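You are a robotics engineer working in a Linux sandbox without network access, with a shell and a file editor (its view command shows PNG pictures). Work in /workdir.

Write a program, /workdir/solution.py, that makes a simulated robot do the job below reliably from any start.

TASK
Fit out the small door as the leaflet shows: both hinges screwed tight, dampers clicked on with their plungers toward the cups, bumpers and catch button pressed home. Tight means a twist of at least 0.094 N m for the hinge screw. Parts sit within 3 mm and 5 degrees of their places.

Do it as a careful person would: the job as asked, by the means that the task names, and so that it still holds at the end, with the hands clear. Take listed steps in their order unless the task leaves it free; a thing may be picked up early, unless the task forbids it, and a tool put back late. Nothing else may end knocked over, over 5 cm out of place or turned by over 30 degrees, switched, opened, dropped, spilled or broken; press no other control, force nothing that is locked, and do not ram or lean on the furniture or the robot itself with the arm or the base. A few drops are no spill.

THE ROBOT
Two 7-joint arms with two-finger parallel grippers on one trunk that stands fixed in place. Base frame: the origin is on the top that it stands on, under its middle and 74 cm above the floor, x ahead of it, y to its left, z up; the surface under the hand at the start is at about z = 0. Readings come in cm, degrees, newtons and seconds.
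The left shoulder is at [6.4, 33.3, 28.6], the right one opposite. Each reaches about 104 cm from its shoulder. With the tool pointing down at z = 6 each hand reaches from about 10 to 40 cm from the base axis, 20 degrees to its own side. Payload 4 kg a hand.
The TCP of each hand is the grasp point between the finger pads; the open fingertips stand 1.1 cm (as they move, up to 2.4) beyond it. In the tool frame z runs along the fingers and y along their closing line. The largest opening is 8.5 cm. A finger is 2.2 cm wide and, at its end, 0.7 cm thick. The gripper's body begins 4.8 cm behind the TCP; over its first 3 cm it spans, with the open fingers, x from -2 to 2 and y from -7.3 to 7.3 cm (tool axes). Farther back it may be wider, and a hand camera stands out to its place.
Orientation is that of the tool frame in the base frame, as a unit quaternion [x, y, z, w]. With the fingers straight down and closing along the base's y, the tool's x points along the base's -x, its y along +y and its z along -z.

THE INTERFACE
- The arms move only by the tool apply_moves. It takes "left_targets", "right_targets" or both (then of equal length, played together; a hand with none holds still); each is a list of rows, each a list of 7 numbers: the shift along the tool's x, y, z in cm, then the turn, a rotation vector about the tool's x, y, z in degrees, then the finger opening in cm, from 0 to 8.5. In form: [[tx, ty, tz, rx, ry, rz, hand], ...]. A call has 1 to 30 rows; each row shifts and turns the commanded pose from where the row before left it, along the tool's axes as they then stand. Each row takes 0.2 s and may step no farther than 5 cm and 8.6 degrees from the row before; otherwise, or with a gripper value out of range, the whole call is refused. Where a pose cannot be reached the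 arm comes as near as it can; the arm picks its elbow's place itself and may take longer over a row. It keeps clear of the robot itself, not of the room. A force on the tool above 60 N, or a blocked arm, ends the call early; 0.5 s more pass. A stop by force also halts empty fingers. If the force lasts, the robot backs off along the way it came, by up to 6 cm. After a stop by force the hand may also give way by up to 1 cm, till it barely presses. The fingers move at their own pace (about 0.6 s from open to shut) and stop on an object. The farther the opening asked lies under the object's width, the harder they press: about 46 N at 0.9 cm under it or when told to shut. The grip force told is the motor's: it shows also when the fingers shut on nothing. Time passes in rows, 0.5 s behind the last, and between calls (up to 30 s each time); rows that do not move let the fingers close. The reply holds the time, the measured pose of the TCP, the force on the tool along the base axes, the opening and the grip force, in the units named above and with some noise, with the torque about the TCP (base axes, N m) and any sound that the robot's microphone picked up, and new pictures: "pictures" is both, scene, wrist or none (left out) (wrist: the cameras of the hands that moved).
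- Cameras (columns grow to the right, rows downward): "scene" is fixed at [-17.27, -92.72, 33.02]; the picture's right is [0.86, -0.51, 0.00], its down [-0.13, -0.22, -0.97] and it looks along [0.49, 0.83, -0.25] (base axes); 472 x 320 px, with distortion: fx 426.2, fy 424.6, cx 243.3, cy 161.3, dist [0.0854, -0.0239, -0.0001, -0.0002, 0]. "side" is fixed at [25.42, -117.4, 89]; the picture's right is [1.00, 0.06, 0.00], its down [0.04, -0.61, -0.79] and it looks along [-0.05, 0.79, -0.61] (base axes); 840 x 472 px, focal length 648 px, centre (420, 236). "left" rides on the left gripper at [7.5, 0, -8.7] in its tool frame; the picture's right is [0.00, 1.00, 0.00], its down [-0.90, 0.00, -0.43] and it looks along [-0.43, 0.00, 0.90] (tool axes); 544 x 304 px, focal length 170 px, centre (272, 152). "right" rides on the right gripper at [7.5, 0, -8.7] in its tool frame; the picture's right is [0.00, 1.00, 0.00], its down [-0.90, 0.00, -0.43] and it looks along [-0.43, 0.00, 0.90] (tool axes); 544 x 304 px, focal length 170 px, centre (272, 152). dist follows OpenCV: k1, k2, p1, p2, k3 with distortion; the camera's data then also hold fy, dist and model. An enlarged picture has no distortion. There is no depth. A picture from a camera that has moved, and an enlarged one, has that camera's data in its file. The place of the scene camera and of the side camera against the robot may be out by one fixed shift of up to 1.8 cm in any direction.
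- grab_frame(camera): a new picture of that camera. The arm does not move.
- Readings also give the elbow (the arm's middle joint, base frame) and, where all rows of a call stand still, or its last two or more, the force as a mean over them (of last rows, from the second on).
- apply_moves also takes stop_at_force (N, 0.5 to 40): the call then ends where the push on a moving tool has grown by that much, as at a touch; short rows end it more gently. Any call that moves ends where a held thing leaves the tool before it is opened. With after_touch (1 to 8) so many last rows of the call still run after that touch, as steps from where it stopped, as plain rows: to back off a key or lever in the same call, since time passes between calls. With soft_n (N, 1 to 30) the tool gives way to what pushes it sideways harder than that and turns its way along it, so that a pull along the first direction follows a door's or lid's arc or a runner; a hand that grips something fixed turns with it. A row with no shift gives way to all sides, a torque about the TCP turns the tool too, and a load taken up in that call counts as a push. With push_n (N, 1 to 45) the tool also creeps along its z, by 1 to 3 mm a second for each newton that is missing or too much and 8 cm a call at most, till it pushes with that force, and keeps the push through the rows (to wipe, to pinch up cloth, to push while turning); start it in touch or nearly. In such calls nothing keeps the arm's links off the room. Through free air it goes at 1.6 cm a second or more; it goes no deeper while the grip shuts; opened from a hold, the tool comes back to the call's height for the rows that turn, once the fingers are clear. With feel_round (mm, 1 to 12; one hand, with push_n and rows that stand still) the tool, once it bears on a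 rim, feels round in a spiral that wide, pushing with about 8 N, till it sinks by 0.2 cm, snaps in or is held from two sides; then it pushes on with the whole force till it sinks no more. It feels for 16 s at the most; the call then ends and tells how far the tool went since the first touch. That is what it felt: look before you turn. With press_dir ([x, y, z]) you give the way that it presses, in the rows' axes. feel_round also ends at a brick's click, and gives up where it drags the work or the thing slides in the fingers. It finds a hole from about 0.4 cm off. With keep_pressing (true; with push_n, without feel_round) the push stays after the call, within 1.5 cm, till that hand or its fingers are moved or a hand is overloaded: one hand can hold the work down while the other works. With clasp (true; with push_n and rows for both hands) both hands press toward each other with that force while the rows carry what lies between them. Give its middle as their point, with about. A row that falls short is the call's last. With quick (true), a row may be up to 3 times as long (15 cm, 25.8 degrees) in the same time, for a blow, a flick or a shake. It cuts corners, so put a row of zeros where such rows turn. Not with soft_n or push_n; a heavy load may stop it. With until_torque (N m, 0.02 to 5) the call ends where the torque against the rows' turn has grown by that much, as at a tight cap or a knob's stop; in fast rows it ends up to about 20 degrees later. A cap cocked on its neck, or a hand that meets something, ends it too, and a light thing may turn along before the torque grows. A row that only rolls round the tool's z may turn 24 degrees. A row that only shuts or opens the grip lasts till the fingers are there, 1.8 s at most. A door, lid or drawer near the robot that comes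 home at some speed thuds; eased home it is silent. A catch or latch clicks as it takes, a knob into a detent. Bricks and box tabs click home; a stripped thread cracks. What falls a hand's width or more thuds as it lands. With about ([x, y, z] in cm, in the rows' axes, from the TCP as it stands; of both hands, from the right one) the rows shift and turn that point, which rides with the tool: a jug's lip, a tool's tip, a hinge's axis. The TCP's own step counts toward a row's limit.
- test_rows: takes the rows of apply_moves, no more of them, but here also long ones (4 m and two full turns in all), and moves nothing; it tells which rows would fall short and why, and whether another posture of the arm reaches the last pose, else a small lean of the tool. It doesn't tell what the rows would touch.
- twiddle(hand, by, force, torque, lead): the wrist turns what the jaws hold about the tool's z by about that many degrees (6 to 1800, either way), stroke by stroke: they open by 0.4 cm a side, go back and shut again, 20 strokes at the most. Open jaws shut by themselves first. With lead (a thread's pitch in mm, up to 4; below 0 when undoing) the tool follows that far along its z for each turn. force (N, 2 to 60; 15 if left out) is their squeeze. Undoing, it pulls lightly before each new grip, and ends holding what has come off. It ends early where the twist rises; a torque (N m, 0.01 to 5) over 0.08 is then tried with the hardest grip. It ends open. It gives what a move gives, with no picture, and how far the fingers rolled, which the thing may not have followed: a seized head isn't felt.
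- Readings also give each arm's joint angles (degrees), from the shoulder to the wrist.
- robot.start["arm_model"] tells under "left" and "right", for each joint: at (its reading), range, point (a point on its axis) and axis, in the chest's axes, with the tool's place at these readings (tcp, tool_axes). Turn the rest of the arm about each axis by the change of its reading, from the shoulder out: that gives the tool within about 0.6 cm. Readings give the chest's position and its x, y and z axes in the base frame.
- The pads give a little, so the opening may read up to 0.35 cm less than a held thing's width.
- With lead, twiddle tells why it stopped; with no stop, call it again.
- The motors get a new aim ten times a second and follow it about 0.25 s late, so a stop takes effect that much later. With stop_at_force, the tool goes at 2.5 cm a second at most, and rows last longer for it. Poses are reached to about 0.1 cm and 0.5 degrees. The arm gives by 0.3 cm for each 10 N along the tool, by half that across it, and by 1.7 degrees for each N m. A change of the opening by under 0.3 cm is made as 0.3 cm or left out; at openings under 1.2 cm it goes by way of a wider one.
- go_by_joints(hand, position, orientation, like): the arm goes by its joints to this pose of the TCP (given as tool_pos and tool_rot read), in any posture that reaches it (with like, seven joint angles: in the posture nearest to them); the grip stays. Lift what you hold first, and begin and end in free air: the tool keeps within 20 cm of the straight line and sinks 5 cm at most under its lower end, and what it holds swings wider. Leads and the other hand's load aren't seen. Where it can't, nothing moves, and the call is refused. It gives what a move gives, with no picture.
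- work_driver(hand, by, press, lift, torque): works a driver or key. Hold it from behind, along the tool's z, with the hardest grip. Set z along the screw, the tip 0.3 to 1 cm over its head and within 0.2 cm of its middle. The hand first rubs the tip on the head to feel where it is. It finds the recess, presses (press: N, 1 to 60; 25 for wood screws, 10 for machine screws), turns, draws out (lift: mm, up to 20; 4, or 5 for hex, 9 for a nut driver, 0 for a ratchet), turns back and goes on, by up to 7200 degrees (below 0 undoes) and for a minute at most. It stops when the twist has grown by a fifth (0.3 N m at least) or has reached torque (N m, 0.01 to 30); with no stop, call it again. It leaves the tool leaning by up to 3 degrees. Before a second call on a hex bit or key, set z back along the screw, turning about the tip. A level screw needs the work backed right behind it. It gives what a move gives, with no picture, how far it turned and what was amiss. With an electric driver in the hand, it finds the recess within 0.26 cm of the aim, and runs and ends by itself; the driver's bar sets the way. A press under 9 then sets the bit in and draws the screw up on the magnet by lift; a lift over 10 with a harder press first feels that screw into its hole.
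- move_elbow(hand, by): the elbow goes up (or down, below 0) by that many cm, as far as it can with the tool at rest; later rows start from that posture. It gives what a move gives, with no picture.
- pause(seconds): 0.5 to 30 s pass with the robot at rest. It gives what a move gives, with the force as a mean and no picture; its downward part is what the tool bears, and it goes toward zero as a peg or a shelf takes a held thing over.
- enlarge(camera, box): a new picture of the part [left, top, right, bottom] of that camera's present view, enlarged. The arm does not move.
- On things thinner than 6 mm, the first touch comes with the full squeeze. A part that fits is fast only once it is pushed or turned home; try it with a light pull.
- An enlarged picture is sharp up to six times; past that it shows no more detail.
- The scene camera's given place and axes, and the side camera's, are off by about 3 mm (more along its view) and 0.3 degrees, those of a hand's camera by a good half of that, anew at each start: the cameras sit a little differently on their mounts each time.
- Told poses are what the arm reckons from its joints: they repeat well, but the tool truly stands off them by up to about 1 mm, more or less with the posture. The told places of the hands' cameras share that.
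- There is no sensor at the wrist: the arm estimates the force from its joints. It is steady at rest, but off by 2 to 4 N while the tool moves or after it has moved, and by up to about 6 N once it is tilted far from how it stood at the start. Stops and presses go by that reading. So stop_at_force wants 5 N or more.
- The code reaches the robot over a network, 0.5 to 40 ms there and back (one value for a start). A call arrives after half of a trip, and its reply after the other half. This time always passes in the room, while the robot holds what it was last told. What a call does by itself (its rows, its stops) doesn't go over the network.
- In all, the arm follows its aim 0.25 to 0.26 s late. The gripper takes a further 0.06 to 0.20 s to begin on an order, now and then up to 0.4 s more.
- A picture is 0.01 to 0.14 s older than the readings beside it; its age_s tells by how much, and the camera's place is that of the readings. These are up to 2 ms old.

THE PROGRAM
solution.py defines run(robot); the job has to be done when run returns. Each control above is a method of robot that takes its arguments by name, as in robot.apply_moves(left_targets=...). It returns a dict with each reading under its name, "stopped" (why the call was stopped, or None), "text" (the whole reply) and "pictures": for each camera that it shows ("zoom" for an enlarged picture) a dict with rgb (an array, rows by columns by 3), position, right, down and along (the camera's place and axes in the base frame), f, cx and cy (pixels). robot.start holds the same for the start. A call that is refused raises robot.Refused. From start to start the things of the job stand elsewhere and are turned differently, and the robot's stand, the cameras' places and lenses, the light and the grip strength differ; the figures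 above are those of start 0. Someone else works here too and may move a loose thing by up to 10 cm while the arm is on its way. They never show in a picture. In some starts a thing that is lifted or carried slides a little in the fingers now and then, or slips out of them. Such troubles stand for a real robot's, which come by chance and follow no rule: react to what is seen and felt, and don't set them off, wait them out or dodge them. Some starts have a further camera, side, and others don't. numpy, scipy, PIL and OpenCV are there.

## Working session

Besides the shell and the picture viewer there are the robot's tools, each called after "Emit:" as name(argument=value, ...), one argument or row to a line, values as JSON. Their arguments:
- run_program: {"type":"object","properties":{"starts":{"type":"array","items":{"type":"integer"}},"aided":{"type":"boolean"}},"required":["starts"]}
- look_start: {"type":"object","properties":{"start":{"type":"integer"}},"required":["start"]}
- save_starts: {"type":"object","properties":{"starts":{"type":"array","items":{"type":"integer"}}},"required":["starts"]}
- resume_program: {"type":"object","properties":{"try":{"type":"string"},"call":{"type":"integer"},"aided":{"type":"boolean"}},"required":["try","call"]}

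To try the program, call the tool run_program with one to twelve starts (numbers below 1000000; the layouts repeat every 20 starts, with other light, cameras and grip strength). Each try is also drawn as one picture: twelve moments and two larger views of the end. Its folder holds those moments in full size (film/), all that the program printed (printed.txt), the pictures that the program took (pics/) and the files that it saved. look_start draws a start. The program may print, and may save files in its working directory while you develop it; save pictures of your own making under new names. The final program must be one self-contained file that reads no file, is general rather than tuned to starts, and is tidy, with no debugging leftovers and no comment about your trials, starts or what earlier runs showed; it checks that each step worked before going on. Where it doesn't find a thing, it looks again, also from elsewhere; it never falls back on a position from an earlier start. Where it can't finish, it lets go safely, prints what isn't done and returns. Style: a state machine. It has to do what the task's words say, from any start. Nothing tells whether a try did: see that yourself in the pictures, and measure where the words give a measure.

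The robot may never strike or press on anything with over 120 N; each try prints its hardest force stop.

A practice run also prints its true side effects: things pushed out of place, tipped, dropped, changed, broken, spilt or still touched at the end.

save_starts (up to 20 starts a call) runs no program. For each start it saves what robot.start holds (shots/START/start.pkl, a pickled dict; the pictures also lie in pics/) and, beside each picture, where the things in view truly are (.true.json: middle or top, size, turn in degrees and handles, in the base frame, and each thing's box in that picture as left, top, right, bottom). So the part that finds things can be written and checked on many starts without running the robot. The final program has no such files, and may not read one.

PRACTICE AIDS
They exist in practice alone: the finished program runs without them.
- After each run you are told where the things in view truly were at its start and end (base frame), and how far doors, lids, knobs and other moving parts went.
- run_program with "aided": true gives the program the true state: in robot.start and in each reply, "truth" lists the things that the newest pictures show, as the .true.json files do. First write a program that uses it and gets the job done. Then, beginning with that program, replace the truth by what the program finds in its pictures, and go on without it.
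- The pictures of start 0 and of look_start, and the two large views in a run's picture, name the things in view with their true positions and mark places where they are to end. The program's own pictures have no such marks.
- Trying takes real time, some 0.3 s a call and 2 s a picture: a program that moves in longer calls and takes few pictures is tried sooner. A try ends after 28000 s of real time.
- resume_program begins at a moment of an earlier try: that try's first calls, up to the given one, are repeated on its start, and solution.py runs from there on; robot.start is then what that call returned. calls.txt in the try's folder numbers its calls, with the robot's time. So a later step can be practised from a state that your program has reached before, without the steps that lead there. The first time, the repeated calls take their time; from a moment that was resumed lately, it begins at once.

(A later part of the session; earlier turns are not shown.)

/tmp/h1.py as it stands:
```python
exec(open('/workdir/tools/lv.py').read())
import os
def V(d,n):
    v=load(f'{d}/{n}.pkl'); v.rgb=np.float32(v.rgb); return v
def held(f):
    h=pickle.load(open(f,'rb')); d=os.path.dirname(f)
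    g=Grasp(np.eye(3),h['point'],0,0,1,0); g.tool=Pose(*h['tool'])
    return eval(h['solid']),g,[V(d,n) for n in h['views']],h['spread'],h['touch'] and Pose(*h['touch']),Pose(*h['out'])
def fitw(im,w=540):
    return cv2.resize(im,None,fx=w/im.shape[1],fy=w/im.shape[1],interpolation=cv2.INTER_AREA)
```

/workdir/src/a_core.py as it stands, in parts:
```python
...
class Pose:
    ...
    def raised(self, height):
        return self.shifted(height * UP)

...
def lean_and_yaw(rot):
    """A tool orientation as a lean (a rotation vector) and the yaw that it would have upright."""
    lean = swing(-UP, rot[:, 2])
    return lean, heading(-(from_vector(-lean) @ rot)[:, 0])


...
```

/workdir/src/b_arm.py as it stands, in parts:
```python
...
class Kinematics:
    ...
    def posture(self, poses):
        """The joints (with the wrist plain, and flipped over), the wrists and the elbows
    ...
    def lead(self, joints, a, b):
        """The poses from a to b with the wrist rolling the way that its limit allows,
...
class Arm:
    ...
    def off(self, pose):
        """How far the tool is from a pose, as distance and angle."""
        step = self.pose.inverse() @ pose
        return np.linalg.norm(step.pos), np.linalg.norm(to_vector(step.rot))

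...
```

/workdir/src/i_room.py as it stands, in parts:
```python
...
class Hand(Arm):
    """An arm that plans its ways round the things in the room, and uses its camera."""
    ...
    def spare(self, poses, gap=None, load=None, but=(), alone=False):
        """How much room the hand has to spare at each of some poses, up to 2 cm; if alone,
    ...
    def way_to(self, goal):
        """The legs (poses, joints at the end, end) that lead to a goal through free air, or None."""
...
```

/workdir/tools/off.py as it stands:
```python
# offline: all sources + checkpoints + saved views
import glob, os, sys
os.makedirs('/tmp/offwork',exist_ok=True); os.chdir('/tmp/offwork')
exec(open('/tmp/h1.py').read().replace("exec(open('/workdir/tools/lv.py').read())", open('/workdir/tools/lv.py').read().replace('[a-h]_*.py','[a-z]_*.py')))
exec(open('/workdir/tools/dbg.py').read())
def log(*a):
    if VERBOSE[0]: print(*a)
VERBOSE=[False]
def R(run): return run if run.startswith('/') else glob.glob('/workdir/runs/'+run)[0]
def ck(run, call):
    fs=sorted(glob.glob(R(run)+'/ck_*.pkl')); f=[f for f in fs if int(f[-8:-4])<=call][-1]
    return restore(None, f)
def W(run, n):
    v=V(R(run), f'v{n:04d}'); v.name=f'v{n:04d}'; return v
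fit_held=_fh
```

Emit:
run_program(
  starts=[13,17,2,8],
)

```text
start 13: the program ran to its end; ended at 1249 s after 1022 calls; force stops 0; side effects: none; picture: runs/031_start13/film.png
truly, at the start (base frame, cm): small door middle [32.6, 5.6, 1.0], turned -93.0 degrees; soft-close hinge middle [31.2, 36.0, 2.4], turned -89.0 degrees; soft-close hinge middle [31.3, 27.6, 2.4], turned -89.0 degrees; clip-on damper middle [21.1, 35.9, 3.7], turned -89.0 degrees; clip-on damper middle [21.3, 27.5, 3.7], turned -89.0 degrees; hinge screw middle [18.5, -20.5, 2.3], turned -90.0 degrees; hinge screw middle [18.6, -36.1, 0.3], turned -110.0 degrees; hinge screw middle [13.1, -27.9, 0.3], turned -48.0 degrees; push-in bumper middle [23.8, -17.5, 2.3], turned -90.0 degrees; push-in bumper middle [23.8, -22.5, 2.3], turned -90.0 degrees; catch button middle [15.8, -13.1, 0.6], turned -45.0 degrees; electric cross screwdriver middle [37.0, -22.0, 15.9], turned -99.0 degrees; way bar (green end pushed in: it drives in; red: o middle [36.6, -21.9, 10.8], slid to 0.5 (shut -0.5, open 0.5); cross screwdriver middle [35.8, -30.4, 10.1], turned -99.0 degrees; electric cross screwdriver shaft middle [37.1, -21.9, 5.5], turned to 0.0 degrees (shut 0.0, open 360.0); door leaflet middle [56.6, 7.6, 13.3], turned -90.0 degrees
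truly, at the end (base frame, cm): small door middle [28.7, 24.8, 3.8], turned 18.0 degrees; soft-close hinge middle [17.0, 33.3, 5.0], turned 19.0 degrees; soft-close hinge middle [33.2, 38.5, 5.4], turned 17.0 degrees; clip-on damper middle [16.6, 34.4, 3.4], turned 18.0 degrees; clip-on damper middle [37.4, -4.2, 1.1], turned 79.0 degrees; push-in bumper middle [23.8, -17.4, 2.3], turned -90.0 degrees; push-in bumper middle [23.8, -22.4, 2.3], turned -90.0 degrees; catch button middle [15.8, -13.1, 0.6], turned -45.0 degrees; hinge board middle [27.3, 32.2, 1.7], turned -88.0 degrees; door leaflet middle [56.6, 7.6, 13.3], turned -90.0 degrees; screw board middle [21.0, -22.4, 1.1], turned -90.0 degrees; way bar (green end pushed in: it drives in; red: o middle [36.4, -21.9, 10.9], slid to 0.5 (shut -0.5, open 0.5); electric cross screwdriver shaft middle [36.9, -21.9, 5.5], turned to -8267.9 degrees (shut 0.0, open 360.0); electric cross screwdriver middle [36.9, -22.1, 15.9], turned -99.0 degrees; tool block middle [36.3, -26.1, 3.5], turned -98.0 degrees
truly, parts that move: way bar (green end pushed in: it drives in; red: o slides from -5 (shut) to 5 (open) mm: 5 at the start, 5 to 5 on the way, 5 at the end; electric cross screwdriver shaft turns from 0 (shut) to 360 (open) degrees: 0 at the start, -8267.9 to 0 on the way, -8267.9 at the end
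pick: the screw slipped out of the fingers
fit: the left hand met something
fit: the left hand met something
fit: the left hand met something
pick: the damper is not where it was
fit: the damper slipped out of the fingers
Not done: damper 1, damper 2, bumper 1, bumper 2, catch button 1

start 17: the program ran to its end; ended at 1442 s after 1174 calls; force stops 0; side effects: dr damper1 is still touched; picture: runs/031_start17/film.png
truly, at the start (base frame, cm): small door middle [31.3, -9.5, 1.0], turned -93.0 degrees; soft-close hinge middle [36.6, 25.3, 2.4], turned -101.0 degrees; soft-close hinge middle [35.0, 17.0, 2.4], turned -101.0 degrees; clip-on damper middle [26.7, 27.1, 3.7], turned -101.0 degrees; clip-on damper middle [25.2, 18.9, 3.7], turned -101.0 degrees; hinge screw middle [16.7, -34.5, 0.3], turned -96.0 degrees; hinge screw middle [23.3, -37.3, 2.3], turned -91.0 degrees; hinge screw middle [23.2, -41.3, 2.3], turned -91.0 degrees; hinge screw middle [23.7, -51.5, 0.3], turned -149.0 degrees; push-in bumper middle [27.2, -29.9, 0.6], turned 97.0 degrees; push-in bumper middle [28.5, -39.3, 2.3], turned -91.0 degrees; catch button middle [28.5, -44.3, 2.3], turned -91.0 degrees; electric cross screwdriver middle [42.7, -35.7, 15.9], turned -86.0 degrees; cross screwdriver middle [43.4, -44.2, 10.1], turned -86.0 degrees; way bar (green end pushed in: it drives in; red: o middle [42.2, -35.7, 10.8], slid to 0.5 (shut -0.5, open 0.5); electric cross screwdriver shaft middle [42.8, -35.6, 5.5], turned to 0.0 degrees (shut 0.0, open 360.0)
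truly, at the end (base frame, cm): small door middle [29.6, -9.2, 1.0], turned -90.0 degrees; soft-close hinge middle [18.0, -17.8, 2.2], turned -90.0 degrees; soft-close hinge middle [17.9, -0.8, 2.2], turned -90.0 degrees; clip-on damper middle [15.7, 1.0, 8.6], turned -89.0 degrees; clip-on damper middle [17.1, -0.8, 4.0], turned -89.0 degrees; hinge screw middle [21.5, -20.2, 1.6], turned -48.0 degrees; hinge screw middle [21.4, 1.6, 1.6], turned -103.0 degrees; hinge screw middle [21.5, -15.4, 1.6], turned -87.0 degrees; hinge screw middle [21.5, -3.2, 1.6], turned -23.0 degrees; push-in bumper middle [27.2, -29.9, 0.6], turned 97.0 degrees; push-in bumper middle [28.5, -39.3, 2.3], turned -91.0 degrees; catch button middle [28.5, -44.3, 2.3], turned -91.0 degrees; hinge board middle [32.2, 21.8, 1.7], turned -101.0 degrees; cross screwdriver middle [43.3, -44.2, 10.1], turned -86.0 degrees; electric cross screwdriver middle [42.7, -35.8, 15.9], turned -86.0 degrees; way bar (green end pushed in: it drives in; red: o middle [42.1, -35.8, 10.9], slid to 0.5 (shut -0.5, open 0.5)
truly, parts that move: way bar (green end pushed in: it drives in; red: o slides from -5 (shut) to 5 (open) mm: 5 at the start, 5 to 5 on the way, 5 at the end; electric cross screwdriver shaft turns from 0 (shut) to 360 (open) degrees: 0 at the start, -8269 to 0 on the way, -8269 at the end
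fit: the screw does not stand in its hole
pick: the screw did not come between the fingers
pick: the screw did not come between the fingers
fit: the right hand met something
fit: the left hand met something
fit: the damper does not sit in the hand as it should
Not done: damper 1, damper 2, bumper 1, bumper 2, catch button 1

start 2: the program ran to its end; ended at 266 s after 195 calls; force stops 0; side effects: none; picture: runs/031_start2/film.png
truly, at the start (base frame, cm): small door middle [28.5, -0.7, 1.0], turned -96.0 degrees; soft-close hinge middle [42.2, 35.5, 2.4], turned -88.0 degrees; soft-close hinge middle [42.5, 27.1, 2.4], turned -88.0 degrees; clip-on damper middle [32.2, 35.3, 3.7], turned -88.0 degrees; clip-on damper middle [32.4, 26.9, 3.7], turned -88.0 degrees; hinge screw middle [17.7, -26.7, 0.3], turned 71.0 degrees; hinge screw middle [22.8, -42.9, 0.3], turned -99.0 degrees; hinge screw middle [19.2, -30.0, 0.3], turned 28.0 degrees; hinge screw middle [24.1, -38.5, 0.3], turned -159.0 degrees; push-in bumper middle [32.6, -29.0, 0.6], turned -84.0 degrees; push-in bumper middle [28.8, -27.5, 2.3], turned -90.0 degrees; catch button middle [28.8, -32.5, 2.3], turned -90.0 degrees; electric cross screwdriver middle [42.6, -26.0, 15.9], turned -85.0 degrees; cross screwdriver middle [43.4, -34.5, 10.1], turned -85.0 degrees; way bar (green end pushed in: it drives in; red: o middle [42.1, -26.0, 10.8], slid to 0.5 (shut -0.5, open 0.5); electric cross screwdriver shaft middle [42.6, -25.9, 5.5], turned to 0.0 degrees (shut 0.0, open 360.0)
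truly, at the end (base frame, cm): small door middle [28.5, -0.7, 1.0], turned -97.0 degrees; soft-close hinge middle [32.2, 29.8, 3.7], turned -112.0 degrees; soft-close hinge middle [33.3, 2.4, 3.4], turned 2.0 degrees; clip-on damper middle [32.2, 35.3, 3.7], turned -88.0 degrees; clip-on damper middle [30.0, 26.7, 3.6], turned -82.0 degrees; hinge screw middle [17.7, -26.7, 0.3], turned 71.0 degrees; hinge screw middle [22.8, -42.9, 0.3], turned -99.0 degrees; hinge screw middle [19.2, -30.0, 0.3], turned 28.0 degrees; hinge screw middle [24.1, -38.5, 0.3], turned -159.0 degrees; push-in bumper middle [32.6, -29.0, 0.6], turned -84.0 degrees; push-in bumper middle [28.8, -27.5, 2.3], turned -90.0 degrees; catch button middle [28.8, -32.5, 2.3], turned -90.0 degrees; hinge board middle [38.7, 31.2, 1.7], turned -88.0 degrees; cross screwdriver middle [43.4, -34.5, 10.1], turned -85.0 degrees; electric cross screwdriver middle [42.6, -26.0, 15.9], turned -85.0 degrees; door leaflet middle [62.0, 0.1, 13.3], turned -91.0 degrees
truly, parts that move: way bar (green end pushed in: it drives in; red: o slides from -5 (shut) to 5 (open) mm: 5 at the start, 5 to 5 on the way, 5 at the end; electric cross screwdriver shaft turns from 0 (shut) to 360 (open) degrees: 0 at the start, 0 to 0 on the way, 0 at the end
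pick: the hinge is not where it was
fit: the left arm was held up on its way
pick: the hinge can't be grasped where it seems to be
pick: the hinge can't be grasped where it seems to be
pick: the hinge can't be grasped where it seems to be
pick: the hinge can't be grasped where it seems to be
Not done: hinge 1, hinge 2, screw 1, screw 2, screw 3, screw 4, damper 1, damper 2, bumper 1, bumper 2, catch button 1

start 8: the program ran to its end; ended at 408 s after 312 calls; force stops 0; side effects: none; picture: runs/031_start8/film.png
truly, at the start (base frame, cm): small door middle [29.0, 1.4, 1.0], turned 12.0 degrees; soft-close hinge middle [38.0, 32.3, 2.4], turned -82.0 degrees; soft-close hinge middle [39.2, 24.0, 2.4], turned -82.0 degrees; clip-on damper middle [28.1, 30.9, 3.7], turned -82.0 degrees; clip-on damper middle [29.3, 22.6, 3.7], turned -82.0 degrees; hinge screw middle [20.1, -39.4, 0.3], turned -153.0 degrees; hinge screw middle [19.5, -26.3, 0.3], turned 86.0 degrees; hinge screw middle [17.2, -26.2, 0.3], turned -58.0 degrees; hinge screw middle [17.4, -40.3, 0.3], turned -172.0 degrees; push-in bumper middle [27.7, -18.0, 0.6], turned 167.0 degrees; push-in bumper middle [28.5, -37.0, 0.6], turned -28.0 degrees; catch button middle [28.8, -32.5, 2.3], turned -90.0 degrees; electric cross screwdriver middle [42.5, -20.1, 15.9], turned -90.0 degrees; cross screwdriver middle [42.6, -28.7, 10.1], turned -90.0 degrees; way bar (green end pushed in: it drives in; red: o middle [42.0, -20.1, 10.8], slid to 0.5 (shut -0.5, open 0.5); electric cross screwdriver shaft middle [42.6, -20.1, 5.5], turned to 0.0 degrees (shut 0.0, open 360.0)
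truly, at the end (base frame, cm): small door middle [29.1, 1.4, 1.0], turned 12.0 degrees; soft-close hinge middle [39.8, -8.2, 2.1], turned 11.0 degrees; soft-close hinge middle [23.2, -11.7, 2.1], turned 12.0 degrees; clip-on damper middle [28.1, 30.9, 3.7], turned -82.0 degrees; clip-on damper middle [29.3, 22.6, 3.7], turned -82.0 degrees; hinge screw middle [36.8, 1.5, 2.2], turned -96.0 degrees; hinge screw middle [19.5, -26.3, 0.3], turned 86.0 degrees; hinge screw middle [17.2, -26.2, 0.3], turned -58.0 degrees; hinge screw middle [17.4, -40.3, 0.3], turned -172.0 degrees; push-in bumper middle [27.7, -18.0, 0.6], turned 167.0 degrees; push-in bumper middle [28.5, -37.0, 0.6], turned -28.0 degrees; catch button middle [28.8, -32.5, 2.3], turned -90.0 degrees; electric cross screwdriver shaft middle [42.6, -20.1, 5.5], turned to 0.0 degrees (shut 0.0, open 360.0); way bar (green end pushed in: it drives in; red: o middle [42.0, -20.1, 10.8], slid to 0.5 (shut -0.5, open 0.5); door leaflet middle [60.6, 5.5, 13.3], turned -87.0 degrees; electric cross screwdriver middle [42.5, -20.1, 15.9], turned -90.0 degrees
truly, parts that move: way bar (green end pushed in: it drives in; red: o slides from -5 (shut) to 5 (open) mm: 5 at the start, 5 to 5 on the way, 5 at the end; electric cross screwdriver shaft turns from 0 (shut) to 360 (open) degrees: 0 at the start, 0 to 0 on the way, 0 at the end
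find: the right arm finds no way
set down: the right arm finds no way
pick: the right arm finds no way
pick: the right arm finds no way
pick: the right arm finds no way
pick: the right arm finds no way
Not done: screw 1, screw 2, screw 3, screw 4, damper 1, damper 2, bumper 1, bumper 2, catch button 1
```

```bash
cd /workdir; grep -n "STATE\|TROUBLE\|stopped\|HELD" runs/031_start13/log.txt | awk 'NR>20' | cut -c1-150 | sed 's/ cpu.*//' | tail -42
```

```text
113:[559 678s]    stopped apply_moves stopped in row 3 (right hand): the held thing left the tool; the commanded pose is now the measured one
114:[559 678s] TROUBLE the screw slipped out of the fingers
115:[559 678s] STATE SEEK screw 4
124:[621 750s] STATE PICK screw 4
130:[641 775s] STATE PASS_OVER screw 4
134:[666 810s] STATE FIT screw 4
143:[718 850s] STATE TAKE_DRIVER screw 1
149:[736 879s] STATE DRIVE screw 1
154:[755 915s]    stopped work_driver the twist has grown
156:[755 915s]    driver [25.3  16.74 21.81] F [ 0.  -2.2 -6.3] gap 4.2 ['heard: click', 'turned: 0.0', 'stopped: the twist has grown']
157:[758 918s] STATE DRIVE screw 2
162:[777 953s]    stopped work_driver the twist has grown
164:[777 953s]    driver [24.81 11.82 21.8 ] F [ 1.8 -2.4 -8.7] gap 4.2 ['heard: click', 'turned: 0.0', 'stopped: the twist has grown']
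165:[780 956s] STATE DRIVE screw 3
170:[799 990s]    stopped work_driver the twist has grown
172:[799 990s]    driver [24.19 -0.63 21.82] F [-0.5 -1.8 -8.1] gap 4.2 ['heard: click', 'turned: 0.0', 'stopped: the twist has grown']
173:[802 993s] STATE DRIVE screw 4
178:[821 1028s]    stopped work_driver the twist has grown
180:[821 1028s]    driver [23.95 -5.03 21.81] F [-0.5 -2.4 -7.9] gap 4.2 ['heard: click', 'turned: 0.0', 'stopped: the twist has grown']
181:[824 1031s] STATE RETURN_DRIVER damper 1
185:[851 1057s] STATE PICK damper 1
191:[867 1076s] STATE FIT damper 1
200:[892 1100s] TROUBLE the left hand met something
201:[892 1100s] STATE PICK damper 1
207:[907 1114s] STATE FIT damper 1
210:[919 1122s]    stopped apply_moves stopped in row 2 (left hand): the force on the tool changed by as much as was asked; the commanded pose now lie
211:[919 1122s] TROUBLE the left hand met something
212:[919 1122s] STATE FIT damper 1
215:[931 1127s]    stopped apply_moves stopped in row 2 (left hand): the force on the tool changed by as much as was asked; the commanded pose now lie
216:[931 1127s] TROUBLE the left hand met something
217:[931 1127s] STATE SET_DOWN damper 1
219:[945 1139s] STATE PICK damper 1
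222:[953 1154s] TROUBLE the damper is not where it was
223:[953 1154s] STATE SEEK damper 1
226:[963 1171s] STATE FIND damper 1
237:[991 1204s] STATE PICK damper 1
243:[1009 1233s] STATE FIT damper 1
244:[1013 1247s]    stopped go_by_joints stopped (right hand): the held thing left the tool; the commanded pose is now the measured one
246:[1015 1248s] TROUBLE the damper slipped out of the fingers
```

```bash
cd /workdir && W=260 tools/lg 031_start13 824 1020 | cut -c1-250; W=260 tools/lg 031_start17 1040 1200 | cut -c1-250
```

```text
[824 1031s] STATE RETURN_DRIVER damper 1
[828 1034s] hole view v0828 [ 37.06 -21.94 7. ]
[842 1044s] feel right [ 37.06 -21.92 25.72] -> None | (-0,-5,4;-4) (-1,-0,5;-4) (2,-1,-5;-4) (-4,-2,3;-3) (-9,2,0;-4)
[849 1051s] feel right [ 37.06 -21.92 20.22] -> 0.02 | (8,-0,-2;-5) (1,1,3;-5) (1,2,9;-3) (1,3,23;-0) (-4,2,-1;-5)
[851 1057s] STATE PICK damper 1
[851 1057s] > pick (left damper@[20.64 35.75 4.7 ]y3.4t0.0 Fw2.2c0.1) lean [-1. 20. 0.] yaw -177 spare [2.]
[857 1065s] = refit (damper@[20.64 35.75 4.7 ]y3.4t0.0 v0857 .) -> 0.65
[864 1072s] feel left [21.24 35.91 6.08] -> None | (3,-3,1;0) (1,-2,-1;-0) (4,-4,-3;-0) (4,-1,0;0)
[866 1074s] grip left 2.2 [ 1.5 -0.1 0.8]
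[867 1076s] lifted gap 2.2
[867 1076s] STATE FIT damper 1
[876 1082s] = fit_seated_hinge (v0876 [24.99 14.59 2.15]y176.1t0.0 (. . . . . . . . . . . . . screwdriver@[ 37.06 -21.94 22.6 ]y170.9t0.0)) -> ([25.08 14.32 2.15]y176.4t0.0 0.38)
[876 1082s] = held (v0871 v0876) shift [-0.2 -0.03 0.04] turn [ 0.76 -2.25 -0.09] score 0.33
[887 1090s] feel left [20.82 14.59 6.4 ] -> None | (-3,2,10;2) (-1,6,18;4) (8,4,-2;0) (4,2,6;1) (4,1,17;3)
[888 1092s] push 15.0 [20.86 14.57 6.51] [ 3. 4. 14.7]
[889 1095s] push 25.0 [20.87 14.57 6.49] [ 2.4 4.3 24. ]
[890 1097s] heard: snap
[890 1097s] push 35.0 [20.68 14.59 6.36] [-1.2 0.4 37. ]
[890 1097s] = press (left (15.00 25.00 35.00 45.00)) -> True
[892 1100s] TROUBLE the left hand met something
[892 1100s] STATE PICK damper 1
[892 1100s] > pick (left damper@[20.88 27.39 4.7 ]y2.7t0.0 Fw2.2c0.1) lean [-1. 20. 0.] yaw -177 spare [2.]
[897 1103s] = refit (damper@[20.88 27.39 4.7 ]y2.7t0.0 v0897 .) -> 0.66
[904 1110s] feel left [21.26 27.39 6.08] -> None | (-3,-6,-3;1) (-2,4,0;1) (1,2,-2;0) (-0,3,-2;-0)
[906 1112s] grip left 2.2 [ 1.4 1. -0.7]
[907 1114s] lifted gap 2.2
[907 1114s] STATE FIT damper 1
[916 1120s] = fit_seated_hinge (v0916 [25.08 14.32 2.15]y176.4t0.0 (. . . . . . . . . . . . . screwdriver@[ 37.06 -21.94 22.6 ]y170.9t0.0)) -> ([25.08 14.28 2.15]y176.4t0.0 0.30)
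[916 1120s] = held (v0911 v0916) shift [-0. -0.01 0.09] turn [ 0.24 2.02 -0.25] score 0.35
[919 1122s] stopped apply_moves stopped in row 2 (left hand): the force on the tool changed by as much as was asked; the commanded pose now lies on the row's line, as far along as the tool got
[919 1122s] TROUBLE the left hand met something
[919 1122s] STATE FIT damper 1
[928 1125s] = fit_seated_hinge (v0928 [25.08 14.28 2.15]y176.4t0.0 (. . . . . . . . . . . . . screwdriver@[ 37.06 -21.94 22.6 ]y170.9t0.0)) -> ([25.05 14.26 2.15]y176.8t0.0 0.27)
[928 1125s] = held (v0923 v0928) shift [-0.29 -0.01 0.35] turn [-0.01 0.09 0.33] score 0.38
[931 1127s] stopped apply_moves stopped in row 2 (left hand): the force on the tool changed by as much as was asked; the commanded pose now lies on the row's line, as far along as the tool got
[931 1127s] TROUBLE the left hand met something
[931 1127s] STATE SET_DOWN damper 1
[943 1137s] feel left [32.29 -1.53 5.55] -> -0.25 | (5,-0,3;0) (-5,1,-1;-0) (-2,-2,13;2) (-1,-2,27;5) (-1,-2,-2;0)
[945 1139s] STATE PICK damper 1
[945 1139s] > pick (right damper@[31.31 -1.55 3.9 ]y1.9t0.0 Fw2.2c0.0) lean [-0. 0. 0.] yaw 2 spare [2.]
[953 1154s] = refit (damper@[31.31 -1.55 3.9 ]y1.9t0.0 v0953 .) -> 0.31
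[953 1154s] TROUBLE the damper is not where it was
[953 1154s] STATE SEEK damper 1
[963 1171s] STATE FIND damper 1
[991 1204s] STATE PICK damper 1
[991 1204s] > pick (right damper@[19.87 14.57 4.7 ]y174.9t0.0 Fw2.2c0.0) lean [ 0. -0. 0.] yaw 175 spare [0.8]
[999 1222s] = refit (damper@[19.87 14.57 4.7 ]y174.9t0.0 v0999 .) -> 0.80
[1006 1230s] feel right [19.94 14.77 6.12] -> None | (4,-1,-7;-1) (-5,1,-8;-1) (2,1,-5;-2) (-4,3,-8;-2)
[1008 1231s] grip right 2.2 [ 1.3 -3.4 -1.5]
[1009 1233s] lifted gap 2.2
[1009 1233s] STATE FIT damper 1
[1013 1247s] stopped go_by_joints stopped (right hand): the held thing left the tool; the commanded pose is now the measured one
[1015 1248s] heard: thud, thud
[1015 1248s] TROUBLE the damper slipped out of the fingers
[1071 1350s] feel right [ 42.67 -35.79 20.39] -> 0.05 | (-1,-1,14;-3) (-1,2,6;-3) (2,0,10;-2) (2,2,25;2) (-7,-1,1;-4)
[1073 1355s] STATE PICK damper 1
[1073 1355s] > pick (right damper@[24.67 18.97 4.7 ]y-11.6t0.0 Fw2.2c0.0) lean [ 0. -0. 0.] yaw -12 spare [2.]
[1078 1362s] = refit (damper@[24.67 18.97 4.7 ]y-11.6t0.0 v1078 .) -> 0.75
[1085 1370s] feel right [24.45 18.99 6.12] -> None | (0,1,3;0) (2,2,-8;0) (1,1,3;0) (-1,6,-1;-0)
[1087 1372s] grip right 2.19 [-1. 0.3 0.3]
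[1088 1374s] lifted gap 2.19
[1088 1374s] STATE FIT damper 1
[1098 1379s] = fit_seated_hinge (v1098 [23.35 -0.75 2.15]y177.3t0.0 (. . . . . . . . . . . . . screwdriver@[ 42.67 -35.76 22.6 ]y-176.2t0.0)) -> ([23.26 -0.78 2.15]y177.2t0.0 0.37)
[1098 1379s] = held (v1092 v1098) shift [-0.18 -0.01 0.15] turn [-0.06 6.22 0.68] score 0.38
[1109 1386s] feel right [17.94 -0.53 6.55] -> None | (-3,7,-1;-0) (-4,1,-2;0) (0,1,-1;-1) (1,2,-7;-0) (1,3,2;2)
[1110 1388s] push 15.0 [17.93 -0.5 6.52] [-0.3 -2.4 13.1]
[1111 1391s] push 25.0 [17.94 -0.49 6.47] [-0.2 -4.2 24.7]
[1112 1393s] heard: snap
[1112 1393s] push 35.0 [17.94 -0.48 6.27] [-1.6 -7.6 35.3]
[1112 1393s] = press (right (15.00 25.00 35.00 45.00)) -> True
[1114 1396s] TROUBLE the right hand met something
[1114 1396s] STATE PICK damper 1
[1114 1396s] > pick (left damper@[26.09 27.34 4.7 ]y-7.0t0.0 Fw2.2c0.1) lean [ 1. 10. -0.] yaw 173 spare [2.]
[1122 1409s] = refit (damper@[26.09 27.34 4.7 ]y-7.0t0.0 v1122 .) -> 0.72
[1129 1416s] feel left [26.32 27.27 6.11] -> None | (-4,9,4;1) (5,3,7;1) (3,-5,2;1) (3,-5,3;1)
[1131 1418s] grip left 2.19 [-1.5 -1.1 1.6]
[1132 1420s] lifted gap 2.19
[1132 1420s] STATE FIT damper 1
[1141 1426s] = fit_seated_hinge (v1141 [23.26 -0.78 2.15]y177.2t0.0 (. . . . . . . . . . . . . screwdriver@[ 42.67 -35.76 22.6 ]y-176.2t0.0)) -> ([23.3 -0.71 2.15]y177.6t0.0 0.38)
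[1141 1426s] = held (v1136 v1141) shift [-0.23 0. 0.08] turn [ 0.17 -0.08 0.19] score 0.32
[1144 1429s] stopped apply_moves stopped in row 2 (left hand): the force on the tool changed by as much as was asked; the commanded pose now lies on the row's line, as far along as the tool got
[1144 1429s] TROUBLE the left hand met something
[1144 1429s] STATE FIT damper 1
[1153 1432s] = fit_seated_hinge (v1153 [23.3 -0.71 2.15]y177.6t0.0 (. . . . . . . . . . . . . screwdriver@[ 42.67 -35.76 22.6 ]y-176.2t0.0)) -> ([22.55 -0.94 2.15]y178.1t0.0 0.07)
[1158 1435s] = fit_seated_hinge (v1158 [23.3 -0.71 2.15]y177.6t0.0 (. . . . . . . . . . . . . screwdriver@[ 42.67 -35.76 22.6 ]y-176.2t0.0)) -> ([23.77 -1.07 2.15]y177.1t0.0 0.05)
[1163 1438s] = fit_door (v1163 [31.01 -9.57 1.9 ]y-92.5t0.0 (. . . . . . . . screwdriver@[ 42.67 -35.76 22.6 ]y-176.2t0.0)) -> [29.57 -9.23 1.9 ]y-89.9t0.0
[1168 1442s] = fit_seated_hinge (v1168 [21.47 -0.72 2.15]y-179.8t0.0 (. . . . . . . . . . . . . screwdriver@[ 42.67 -35.76 22.6 ]y-176.2t0.0)) -> ([21.38 -0.74 2.15]y-179.3t0.0 0.31)
[1168 1442s] = held (v1148 v1168) shift [ 0.1 0.01 -0.06] turn [ 0.05 -2.94 -0.51] score 0.26
[1168 1442s] TROUBLE the damper does not sit in the hand as it should
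```

```bash
cd /workdir && W=260 tools/lg 031_start2 80 1020 | cut -c1-250; grep " way \|SHORT" runs/031_start2/log.txt | tail -5;  W=260 tools/lg 031_start8 215 1200 | cut -c1-200 | grep -v identify; grep " way \|SHORT" runs/031_start8/log.txt | tail -9 | cut -c1-330
```

```text
[81 142s] = fit_hinge ((v0081) [45.93 27.18 2.34]y-178.5t2.9 (. . . . . . screwdriver@[ 42. -26.4 22.6]y-175.2t0.0 . .) (0.50 0.50 0.10 4.00 1.00 1.00)) -> ([45.99 27.22 2.47]y-178.6t3.3 0.74)
[81 142s] = refit (hinge@[45.93 27.18 2.34]y-178.5t2.9 v0081 .) -> 0.74
[88 149s] feel left [42.86 27.13 5.07] -> None | (8,7,4;-1) (-3,2,6;-1) (5,6,5;-2) (3,6,10;-2)
[90 151s] grip left 1.6 [-1.4 0.6 -2.3]
[91 153s] lifted gap 1.6
[91 153s] STATE SET_DOWN hinge 1
[102 164s] feel left [33.33 2.24 6.1 ] -> -0.03 | (-0,2,3;-3) (2,-1,7;-2) (2,-2,21;-0) (2,-3,35;4) (2,-2,3;-3)
[104 167s] STATE PICK hinge 1
[104 167s] > pick (left hinge@[33.23 5.75 3.43]y-88.6t3.3 Fw1.5c0.0) lean [ 3. 0. -0.] yaw -89 spare [2.]
[109 169s] = fit_hinge ((v0109) [33.23 5.75 3.43]y-88.6t3.3 (. . . . . . screwdriver@[ 42. -26.4 22.6]y-175.2t0.0 . .) (0.50 0.50 0.10 4.00 1.00 1.00)) -> ([33.2 5.84 3.42]y-87.9t3.0 0.36)
[109 169s] = refit (hinge@[33.23 5.75 3.43]y-88.6t3.3 v0109 .) -> 0.36
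[109 169s] TROUBLE the hinge is not where it was
[109 169s] STATE SEEK hinge 1
[128 193s] STATE FIND hinge 1
[138 202s] = fit_hinge ((v0138) [45.71 35.63 2.5 ]y180.0t3.0 (. . . . . . screwdriver@[ 42. -26.4 22.6]y-175.2t0.0 . . damper@[31.81 26.71 4.7 ]y2.1t0.0 damper@[39.67 26.4 4.7 ]y2.5t0.0 damper@[31.59 35.17 4.7 ]y1.8t0.0 .)) -> ([45.75 35.55 2.67]y-17
[142 207s] = fit_hinge ((v0142 v0138) [45.75 35.55 2.67]y-178.8t3.8 (. . . . . . screwdriver@[ 42. -26.4 22.6]y-175.2t0.0 . .)) -> ([45.75 35.59 2.41]y-178.4t3.3 0.71)
[142 207s] STATE PICK hinge 1
[142 207s] > pick (left hinge@[45.75 35.59 2.41]y-178.4t3.3 Fw1.5c0.0) lean [-0. -3. 0.] yaw -178 spare [2.]
[147 214s] = fit_hinge ((v0147) [45.75 35.59 2.41]y-178.4t3.3 (. . . . . . screwdriver@[ 42. -26.4 22.6]y-175.2t0.0 . .) (0.50 0.50 0.10 4.00 1.00 1.00)) -> ([45.76 35.63 2.5 ]y-178.5t3.3 0.70)
[147 214s] = refit (hinge@[45.75 35.59 2.41]y-178.4t3.3 v0147 .) -> 0.70
[154 221s] feel left [42.01 35.54 5.04] -> None | (5,-0,2;-1) (6,-0,1;-2) (-7,-3,2;-2) (-5,-3,4;-2)
[156 223s] grip left 1.6 [ 1.3 0.6 -1.6]
[157 224s] lifted gap 1.6
[157 224s] STATE FIT hinge 1
[159 226s] stopped apply_moves stopped in row 7 (left hand): the held thing left the tool; the commanded pose is now the measured one
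[159 226s] HELD left [42.01 35.54 7.54] -> [17.76 9. 8.96] at [31.68 24.34 10.98] [20.81 4.92] stopped in row 7 (left hand): the held thing left the tool; the commanded pose is now the measured one [ 28.6 14.5 10.8 136.3 -3.7 27.5 -13. ] [-0.1 0. -2.
[159 226s] TROUBLE the left arm was held up on its way
[159 226s] STATE SEEK hinge 1
[164 229s] = fit_hinge ((v0164) [35.78 28.54 2.5 ]y155.0t3.0 (. . . . . . screwdriver@[ 42. -26.4 22.6]y-175.2t0.0 . . damper@[31.81 26.71 4.7 ]y2.1t0.0 damper@[39.67 26.4 4.7 ]y2.5t0.0 damper@[31.59 35.17 4.7 ]y1.8t0.0 .)) -> ([35.62 28.42 2.79]y157
[168 234s] = fit_hinge ((v0168 v0164) [35.62 28.42 2.79]y157.6t3.5 (. . . . . . screwdriver@[ 42. -26.4 22.6]y-175.2t0.0 . .)) -> ([35.38 28.41 3.49]y158.2t1.0 0.55)
[168 234s] STATE PICK hinge 1
[168 234s] TROUBLE the hinge can't be grasped where it seems to be
[168 234s] STATE SEEK hinge 1
[173 238s] = fit_hinge ((v0173) [35.88 28.56 2.5 ]y160.0t3.0 (. . . . . . screwdriver@[ 42. -26.4 22.6]y-175.2t0.0 . . damper@[31.81 26.71 4.7 ]y2.1t0.0 damper@[39.67 26.4 4.7 ]y2.5t0.0 damper@[31.59 35.17 4.7 ]y1.8t0.0 damper@[29.27 26.59 4.7 ]y8.4t
[177 243s] = fit_hinge ((v0177 v0173) [35.47 28.43 3.5 ]y159.2t7.7 (. . . . . . screwdriver@[ 42. -26.4 22.6]y-175.2t0.0 . .)) -> ([35.46 28.42 3.48]y158.9t1.1 0.62)
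[177 243s] STATE PICK hinge 1
[177 243s] TROUBLE the hinge can't be grasped where it seems to be
[177 243s] STATE SEEK hinge 1
[182 249s] = fit_hinge ((v0182) [35.81 28.57 2.5 ]y160.0t3.0 (. . . . . . screwdriver@[ 42. -26.4 22.6]y-175.2t0.0 . . damper@[31.81 26.71 4.7 ]y2.1t0.0 damper@[39.67 26.4 4.7 ]y2.5t0.0 damper@[31.59 35.17 4.7 ]y1.8t0.0 damper@[29.27 26.59 4.7 ]y8.4t
[186 255s] = fit_hinge ((v0186 v0182) [35.45 28.43 3.55]y158.6t7.6 (. . . . . . screwdriver@[ 42. -26.4 22.6]y-175.2t0.0 . .)) -> ([35.47 28.43 3.5 ]y158.6t0.8 0.64)
[186 255s] STATE PICK hinge 1
[186 255s] TROUBLE the hinge can't be grasped where it seems to be
[186 255s] STATE SEEK hinge 1
[191 260s] = fit_hinge ((v0191) [35.82 28.58 2.5 ]y160.0t3.0 (. . . . . . screwdriver@[ 42. -26.4 22.6]y-175.2t0.0 . . damper@[31.81 26.71 4.7 ]y2.1t0.0 damper@[39.67 26.4 4.7 ]y2.5t0.0 damper@[31.59 35.17 4.7 ]y1.8t0.0 damper@[29.27 26.59 4.7 ]y8.4t
[195 266s] = fit_hinge ((v0195 v0191) [35.52 28.41 3.43]y158.7t5.4 (. . . . . . screwdriver@[ 42. -26.4 22.6]y-175.2t0.0 . .)) -> ([35.46 28.46 3.53]y158.9t0.9 0.61)
[195 266s] STATE PICK hinge 1
[195 266s] TROUBLE the hinge can't be grasped where it seems to be
[265 338s] TROUBLE the right arm finds no way
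[265 338s] STATE PICK screw 1
[265 338s] > pick (right screw80@[ 20.11 -38.81 0.5 ]y-97.5t80.0 Mw0.9c0.5) lean [40. -5. 0.] yaw -98 spare [1.16]
[274 374s] = refit (screw80@[ 20.11 -38.81 0.5 ]y-97.5t80.0 v0274 .) -> 0.76
[282 380s] feel right [ 19.86 -39.49 2.69] -> None | (2,2,6;0) (2,-2,5;-0) (2,2,6;-0) (-7,0,4;-0) (-2,-4,15;2)
[284 382s] grip right 0.88 [ 0.2 -1.2 1. ]
[285 384s] lifted gap 0.88
[285 384s] STATE SET_DOWN screw 1
[299 399s] feel right [36.87 1.41 4.45] -> -0.01 | (6,-2,-8;1) (-7,2,-5;1) (-7,2,9;3) (-6,2,23;8) (-6,3,-2;4)
[301 401s] TROUBLE the right arm finds no way
[301 401s] STATE PICK screw 1
[301 401s] > pick (left screw80@[ 18.88 -26.61 0.5 ]y30.5t80.0 Mw0.9c0.5) lean [-5. 9. 0.] yaw -150 spare [0.25]
[301 401s] TROUBLE the right arm finds no way
[301 401s] STATE PICK screw 1
[301 401s] > pick (left screw80@[ 18.88 -26.61 0.5 ]y30.5t80.0 Mw0.9c2.9) lean [ 0. -0. 0.] yaw 180 spare [0.6]
[301 401s] TROUBLE the right arm finds no way
[301 401s] STATE PICK screw 1
[301 401s] > pick (right screw80@[ 18.88 -26.61 0.5 ]y30.5t80.0 Mw0.8c3.7) lean [-8. 20. 0.] yaw 1 spare [0.27]
[302 408s] TROUBLE the right arm finds no way
[302 408s] STATE PICK screw 1
[302 408s] > pick (left screw80@[ 18.88 -26.61 0.5 ]y30.5t80.0 Mw0.9c3.0) lean [ 0. 10. -0.] yaw 0 spare [0.56]
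[302 408s] TROUBLE the right arm finds no way
[289 388s]   REFUSED go_by_joints it found no way there; nothing moved
[289 388s]   REFUSED go_by_joints it found no way there; nothing moved
[289 388s]   REFUSED go_by_joints it found no way there; nothing moved
[289 388s]   REFUSED go_by_joints it found no way there; nothing moved
[301 401s]   way right [36.87  1.41  6.46] -> [ 26. -56.  33.] [ 0. -0.  0.] 135 None 1.2s
[301 401s]   way right [36.87  1.41  6.46] -> [ 26. -56.  33.] [ 0. -0.  0.] 135 None 1.2s
[301 401s]   way right [36.87  1.41  6.46] -> [ 26. -56.  33.] [ 0. -0.  0.] 135 None 1.1s
[302 408s]   way right [36.87  1.41  6.46] -> [ 20.06 -26.     6.08] [-8.16 19.87  0.  ] 1 None 1.1s
[302 408s]   way right [36.87  1.41  6.46] -> [ 26. -56.  33.] [ 0. -0.  0.] 135 None 1.2s
```

View /workdir/runs/031_start2/film.png

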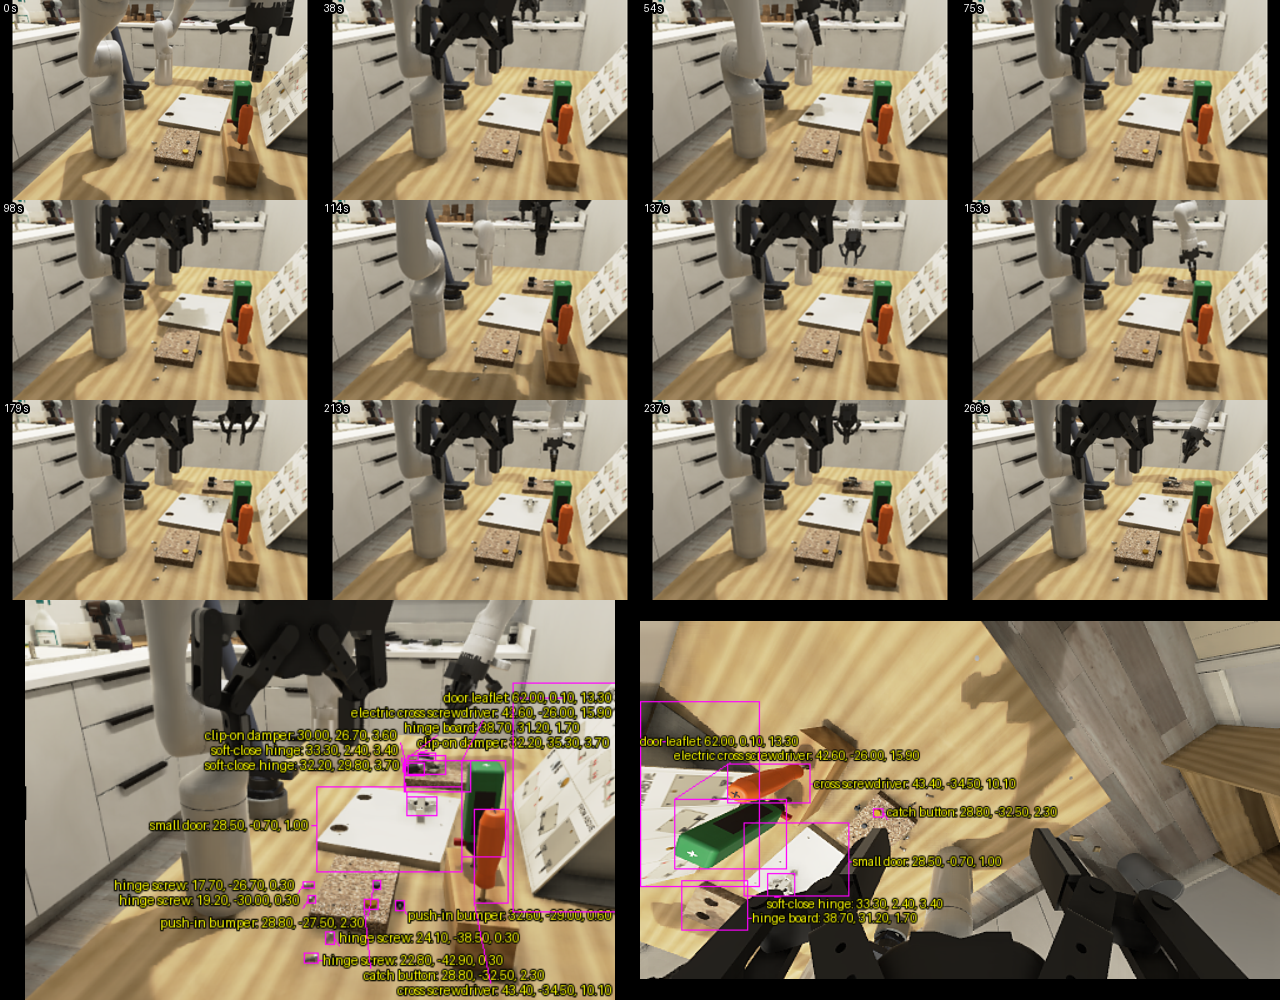

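```bash
cd /workdir && sed -i 's/^    if isinstance(x, (tuple, list)): return .*/    if isinstance(x, (tuple, list)): return "" if len(x) > 4 and isinstance(x[0], Body) else "(" + " ".join(_short(y) for y in x) + ")"/' tools/dbg.py; sed -i 's/sed .s\/ (\\. \[. \]\*)\/\/;/sed '"'"'s\/ (\\. \\. [^()]*)\/\/;/' tools/lg; cat tools/lg;  W=200 tools/lg 031_start2 0 81 | cut -c1-170; grep -v "REFUSED\|find_\|feel\|identify\|fit_h" runs/031_start8/log.txt | sed -n '/STATE FIND screw/,/TROUBLE/p' | cut -c1-200
cat > /tmp/b1.py <<'E'
exec(open('/workdir/tools/off.py').read())
j=ck('031_start8',301)
h=j.right
print(h.joints, h.goal.pos, lean_and_yaw(h.goal.rot), h.held, h.gap, h.opening, h.kin.posture([h.goal])[0].round())
print(h.spare([h.goal, h.goal.raised(2), h.goal.raised(5), h.goal.raised(13)], max(h.opening,h.gap), h.load))
_l=Hand.leg
def leg(self,a,b,joints,fl,sp):
    r=_l(self,a,b,joints,fl,sp); print(a.pos,b.pos,sp,r and r[1].round(), (lambda l: l and l[1].round())(self.kin.lead(joints,a,b)) if r is None else ''); return r
Hand.leg=leg
h.way_to(h.home)
E
python3 /tmp/b1.py | head -40
```

```text
#!/bin/sh
# lg RUN FROM TO : log lines between two call numbers
awk -v a=${2:-0} -v b=${3:-99999} '{n=substr($1,2)+0; if (n>=a && n<=b) print}' /workdir/runs/$1/log.txt | grep -v " way \|REFUSED\|find_hinges\|find_dampers" | sed 's/ (\. \. [^()]*)//; s/  */ /g; s/ cpu [0-9]*//' | cut -c1-${W:-170}
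[0 0s] STATE SURVEY None
[62 117s] STATE FIND hinge 1
[68 126s] = fit_hinge ((v0068) [45.91 27.23 2.5 ]y180.0t3.0) -> ([45.88 27.11 2.74]y-178.4t3.5 0.81)
[68 126s] = fit_hinge ((v0068) [31.66 27.68 1.6 ]y-105.0t6.0) -> ([31.37 27.88 1.76]y-103.6t5.1 0.24)
[72 130s] = fit_hinge ((v0072 v0068) [45.88 27.11 2.74]y-178.4t3.5) -> ([45.93 27.18 2.34]y-178.5t2.9 0.61)
[76 135s] = fit_hinge ((v0076 v0068) [31.37 27.88 1.76]y-103.6t5.1) -> ([31.36 27.96 1.68]y-105.0t6.8 0.22)
[76 135s] STATE PICK hinge 1
[76 135s] > pick (left hinge@[45.93 27.18 2.34]y-178.5t2.9 Mw1.5c0.3) lean [ 1. -13. 0.] yaw -179 spare [-0.06]
[81 142s] = fit_hinge ((v0081) [45.93 27.18 2.34]y-178.5t2.9 (0.50 0.50 0.10 4.00 1.00 1.00)) -> ([45.99 27.22 2.47]y-178.6t3.3 0.74)
[81 142s] = refit (hinge@[45.93 27.18 2.34]y-178.5t2.9 v0081 .) -> 0.74
[211 258s] STATE FIND screw 1 cpu 9
[265 338s]   way right [  5.63 -19.67   4.69] -> [ 20.58 -26.17  10.76] [ 0. 20. -0.] 180 None 0.5s
[265 338s]   way right [  5.63 -19.67   4.69] -> [ 20.09 -24.37  10.76] [-10.    17.32   0.  ] -150 None 1.1s
[265 338s]   way right [  5.63 -19.67   4.69] -> [ 18.77 -23.05  10.76] [-17.32  10.     0.  ] -120 None 1.1s
[265 338s]   way right [  5.63 -19.67   4.69] -> [ 16.97 -39.25   4.67] [45. -0.  0.] -90 None 1.9s
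[265 338s]   way right [  5.63 -19.67   4.69] -> [ 24.03 -30.25  16.09] [10.   17.32 -0.  ] 150 None 0.5s
[265 338s]   way right [  5.63 -19.67   4.69] -> [ 21.04 -33.24  16.09] [17.32 10.   -0.  ] 120 None 0.5s
[265 338s]   way right [  5.63 -19.67   4.69] -> [ 24.03 -22.1   16.09] [-10.    17.32   0.  ] -150 None 1.1s
[265 338s]   way right [  5.63 -19.67   4.69] -> [ 21.04 -19.11  16.09] [-17.32  10.     0.  ] -120 None 1.1s
[265 338s]   way right [  5.63 -19.67   4.69] -> [ 26. -56.  33.] [ 0. -0.  0.] 135 None 0.5s
[265 338s] TROUBLE the right arm finds no way
[ 13.5  52.4 -19.5  92.7 154.6 -56.  -49.4] [36.87  1.41  6.46] (array([25.32, 30.75, -0.  ]), -39.405598343585446) None 1.76 1.8 [[[ 25.  50.  -0.  93. -41.  63. 143.]]

 [[ 25.  50.   0.  93. 139. -63. -37.]]]
[1.93 2.   2.   2.  ]
[36.87  1.41  6.46] [ 26. -56.  33.] [0.8 0.8] None None
[36.87  1.41  6.46] [ 26. -56.  31.] [0.8 0.8] None None
[36.87  1.41  6.46] [ 26. -56.  35.] [0.8 0.8] None None
[36.87  1.41  6.46] [36.87  1.41 11.46] [0.8 0.8] [ 13.  47. -20.  92. 155. -61. -52.] 
[36.87  1.41  6.46] [41.32 -2.25 14.37] [0.8 0.8] [  9.  47. -18.  85. 157. -71. -52.] 
[36.87  1.41  6.46] [ 26. -56.  37.] [0.8 0.8] None None
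[36.87  1.41  6.46] [ 26. -56.  38.] [0.8 0.8] None None
[36.87  1.41  6.46] [36.87  1.41 19.46] [0.8 0.8] [ 13.  40. -20.  88. 154. -71. -58.] 
[36.87  1.41  6.46] [ 26. -56.  20.] [0.8 0.8] None None
[36.87  1.41 11.46] [ 26. -56.  33.] [0.8 0.8] None None
[36.87  1.41 11.46] [ 26. -56.  31.] [0.8 0.8] None None
[41.32 -2.25 14.37] [ 26. -56.  33.] [0.8 0.8] None None
[36.87  1.41 11.46] [ 26. -56.  35.] [0.8 0.8] None None
[41.32 -2.25 14.37] [ 26. -56.  31.] [0.8 0.8] None None
[36.87  1.41  6.46] [ 26. -56.  43.] [0.8 0.8] None None
[41.32 -2.25 14.37] [ 26. -56.  35.] [0.8 0.8] None None
[36.87  1.41  6.46] [ 26. -56.  44.] [0.8 0.8] None None
[36.87  1.41 11.46] [ 26. -56.  37.] [0.8 0.8] None None
[36.87  1.41 19.46] [ 26. -56.  33.] [0.8 0.8] None None
[36.87  1.41  6.46] [36.87  1.41 30.  ] [0.8 0.8] [ 13.  33. -21.  79. 154. -85. -66.] 
[41.32 -2.25 14.37] [ 26. -56.  37.] [0.8 0.8] None None
[36.87  1.41 11.46] [ 26. -56.  38.] [0.8 0.8] None None
[36.87  1.41 19.46] [ 26. -56.  31.] [0.8 0.8] None None
[36.87  1.41  6.46] [ 32. -14.  36.] [0.8 0.8] None None
[36.87  1.41 19.46] [ 26. -56.  35.] [0.8 0.8] None None
[41.32 -2.25 14.37] [ 26. -56.  38.] [0.8 0.8] None None
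[36.87  1.41  6.46] [ 26. -56.  46.] [0.8 0.8] None None
[36.87  1.41 11.46] [ 26. -56.  20.] [0.8 0.8] None None
[36.87  1.41 19.46] [ 26. -56.  37.] [0.8 0.8] None None
[41.32 -2.25 14.37] [ 26. -56.  20.] [0.8 0.8] None None
[36.87  1.41 19.46] [ 26. -56.  38.] [0.8 0.8] None None
[36.87  1.41 11.46] [ 26. -56.  43.] [0.8 0.8] None None
[36.87  1.41 30.  ] [ 26. -56.  33.] [0.8 0.8] None None
[41.32 -2.25 14.37] [ 26. -56.  43.] [0.8 0.8] None None
[36.87  1.41 11.46] [ 26. -56.  44.] [0.8 0.8] None None
[36.87  1.41 11.46] [ 32. -14.  36.] [0.8 0.8] None None
```

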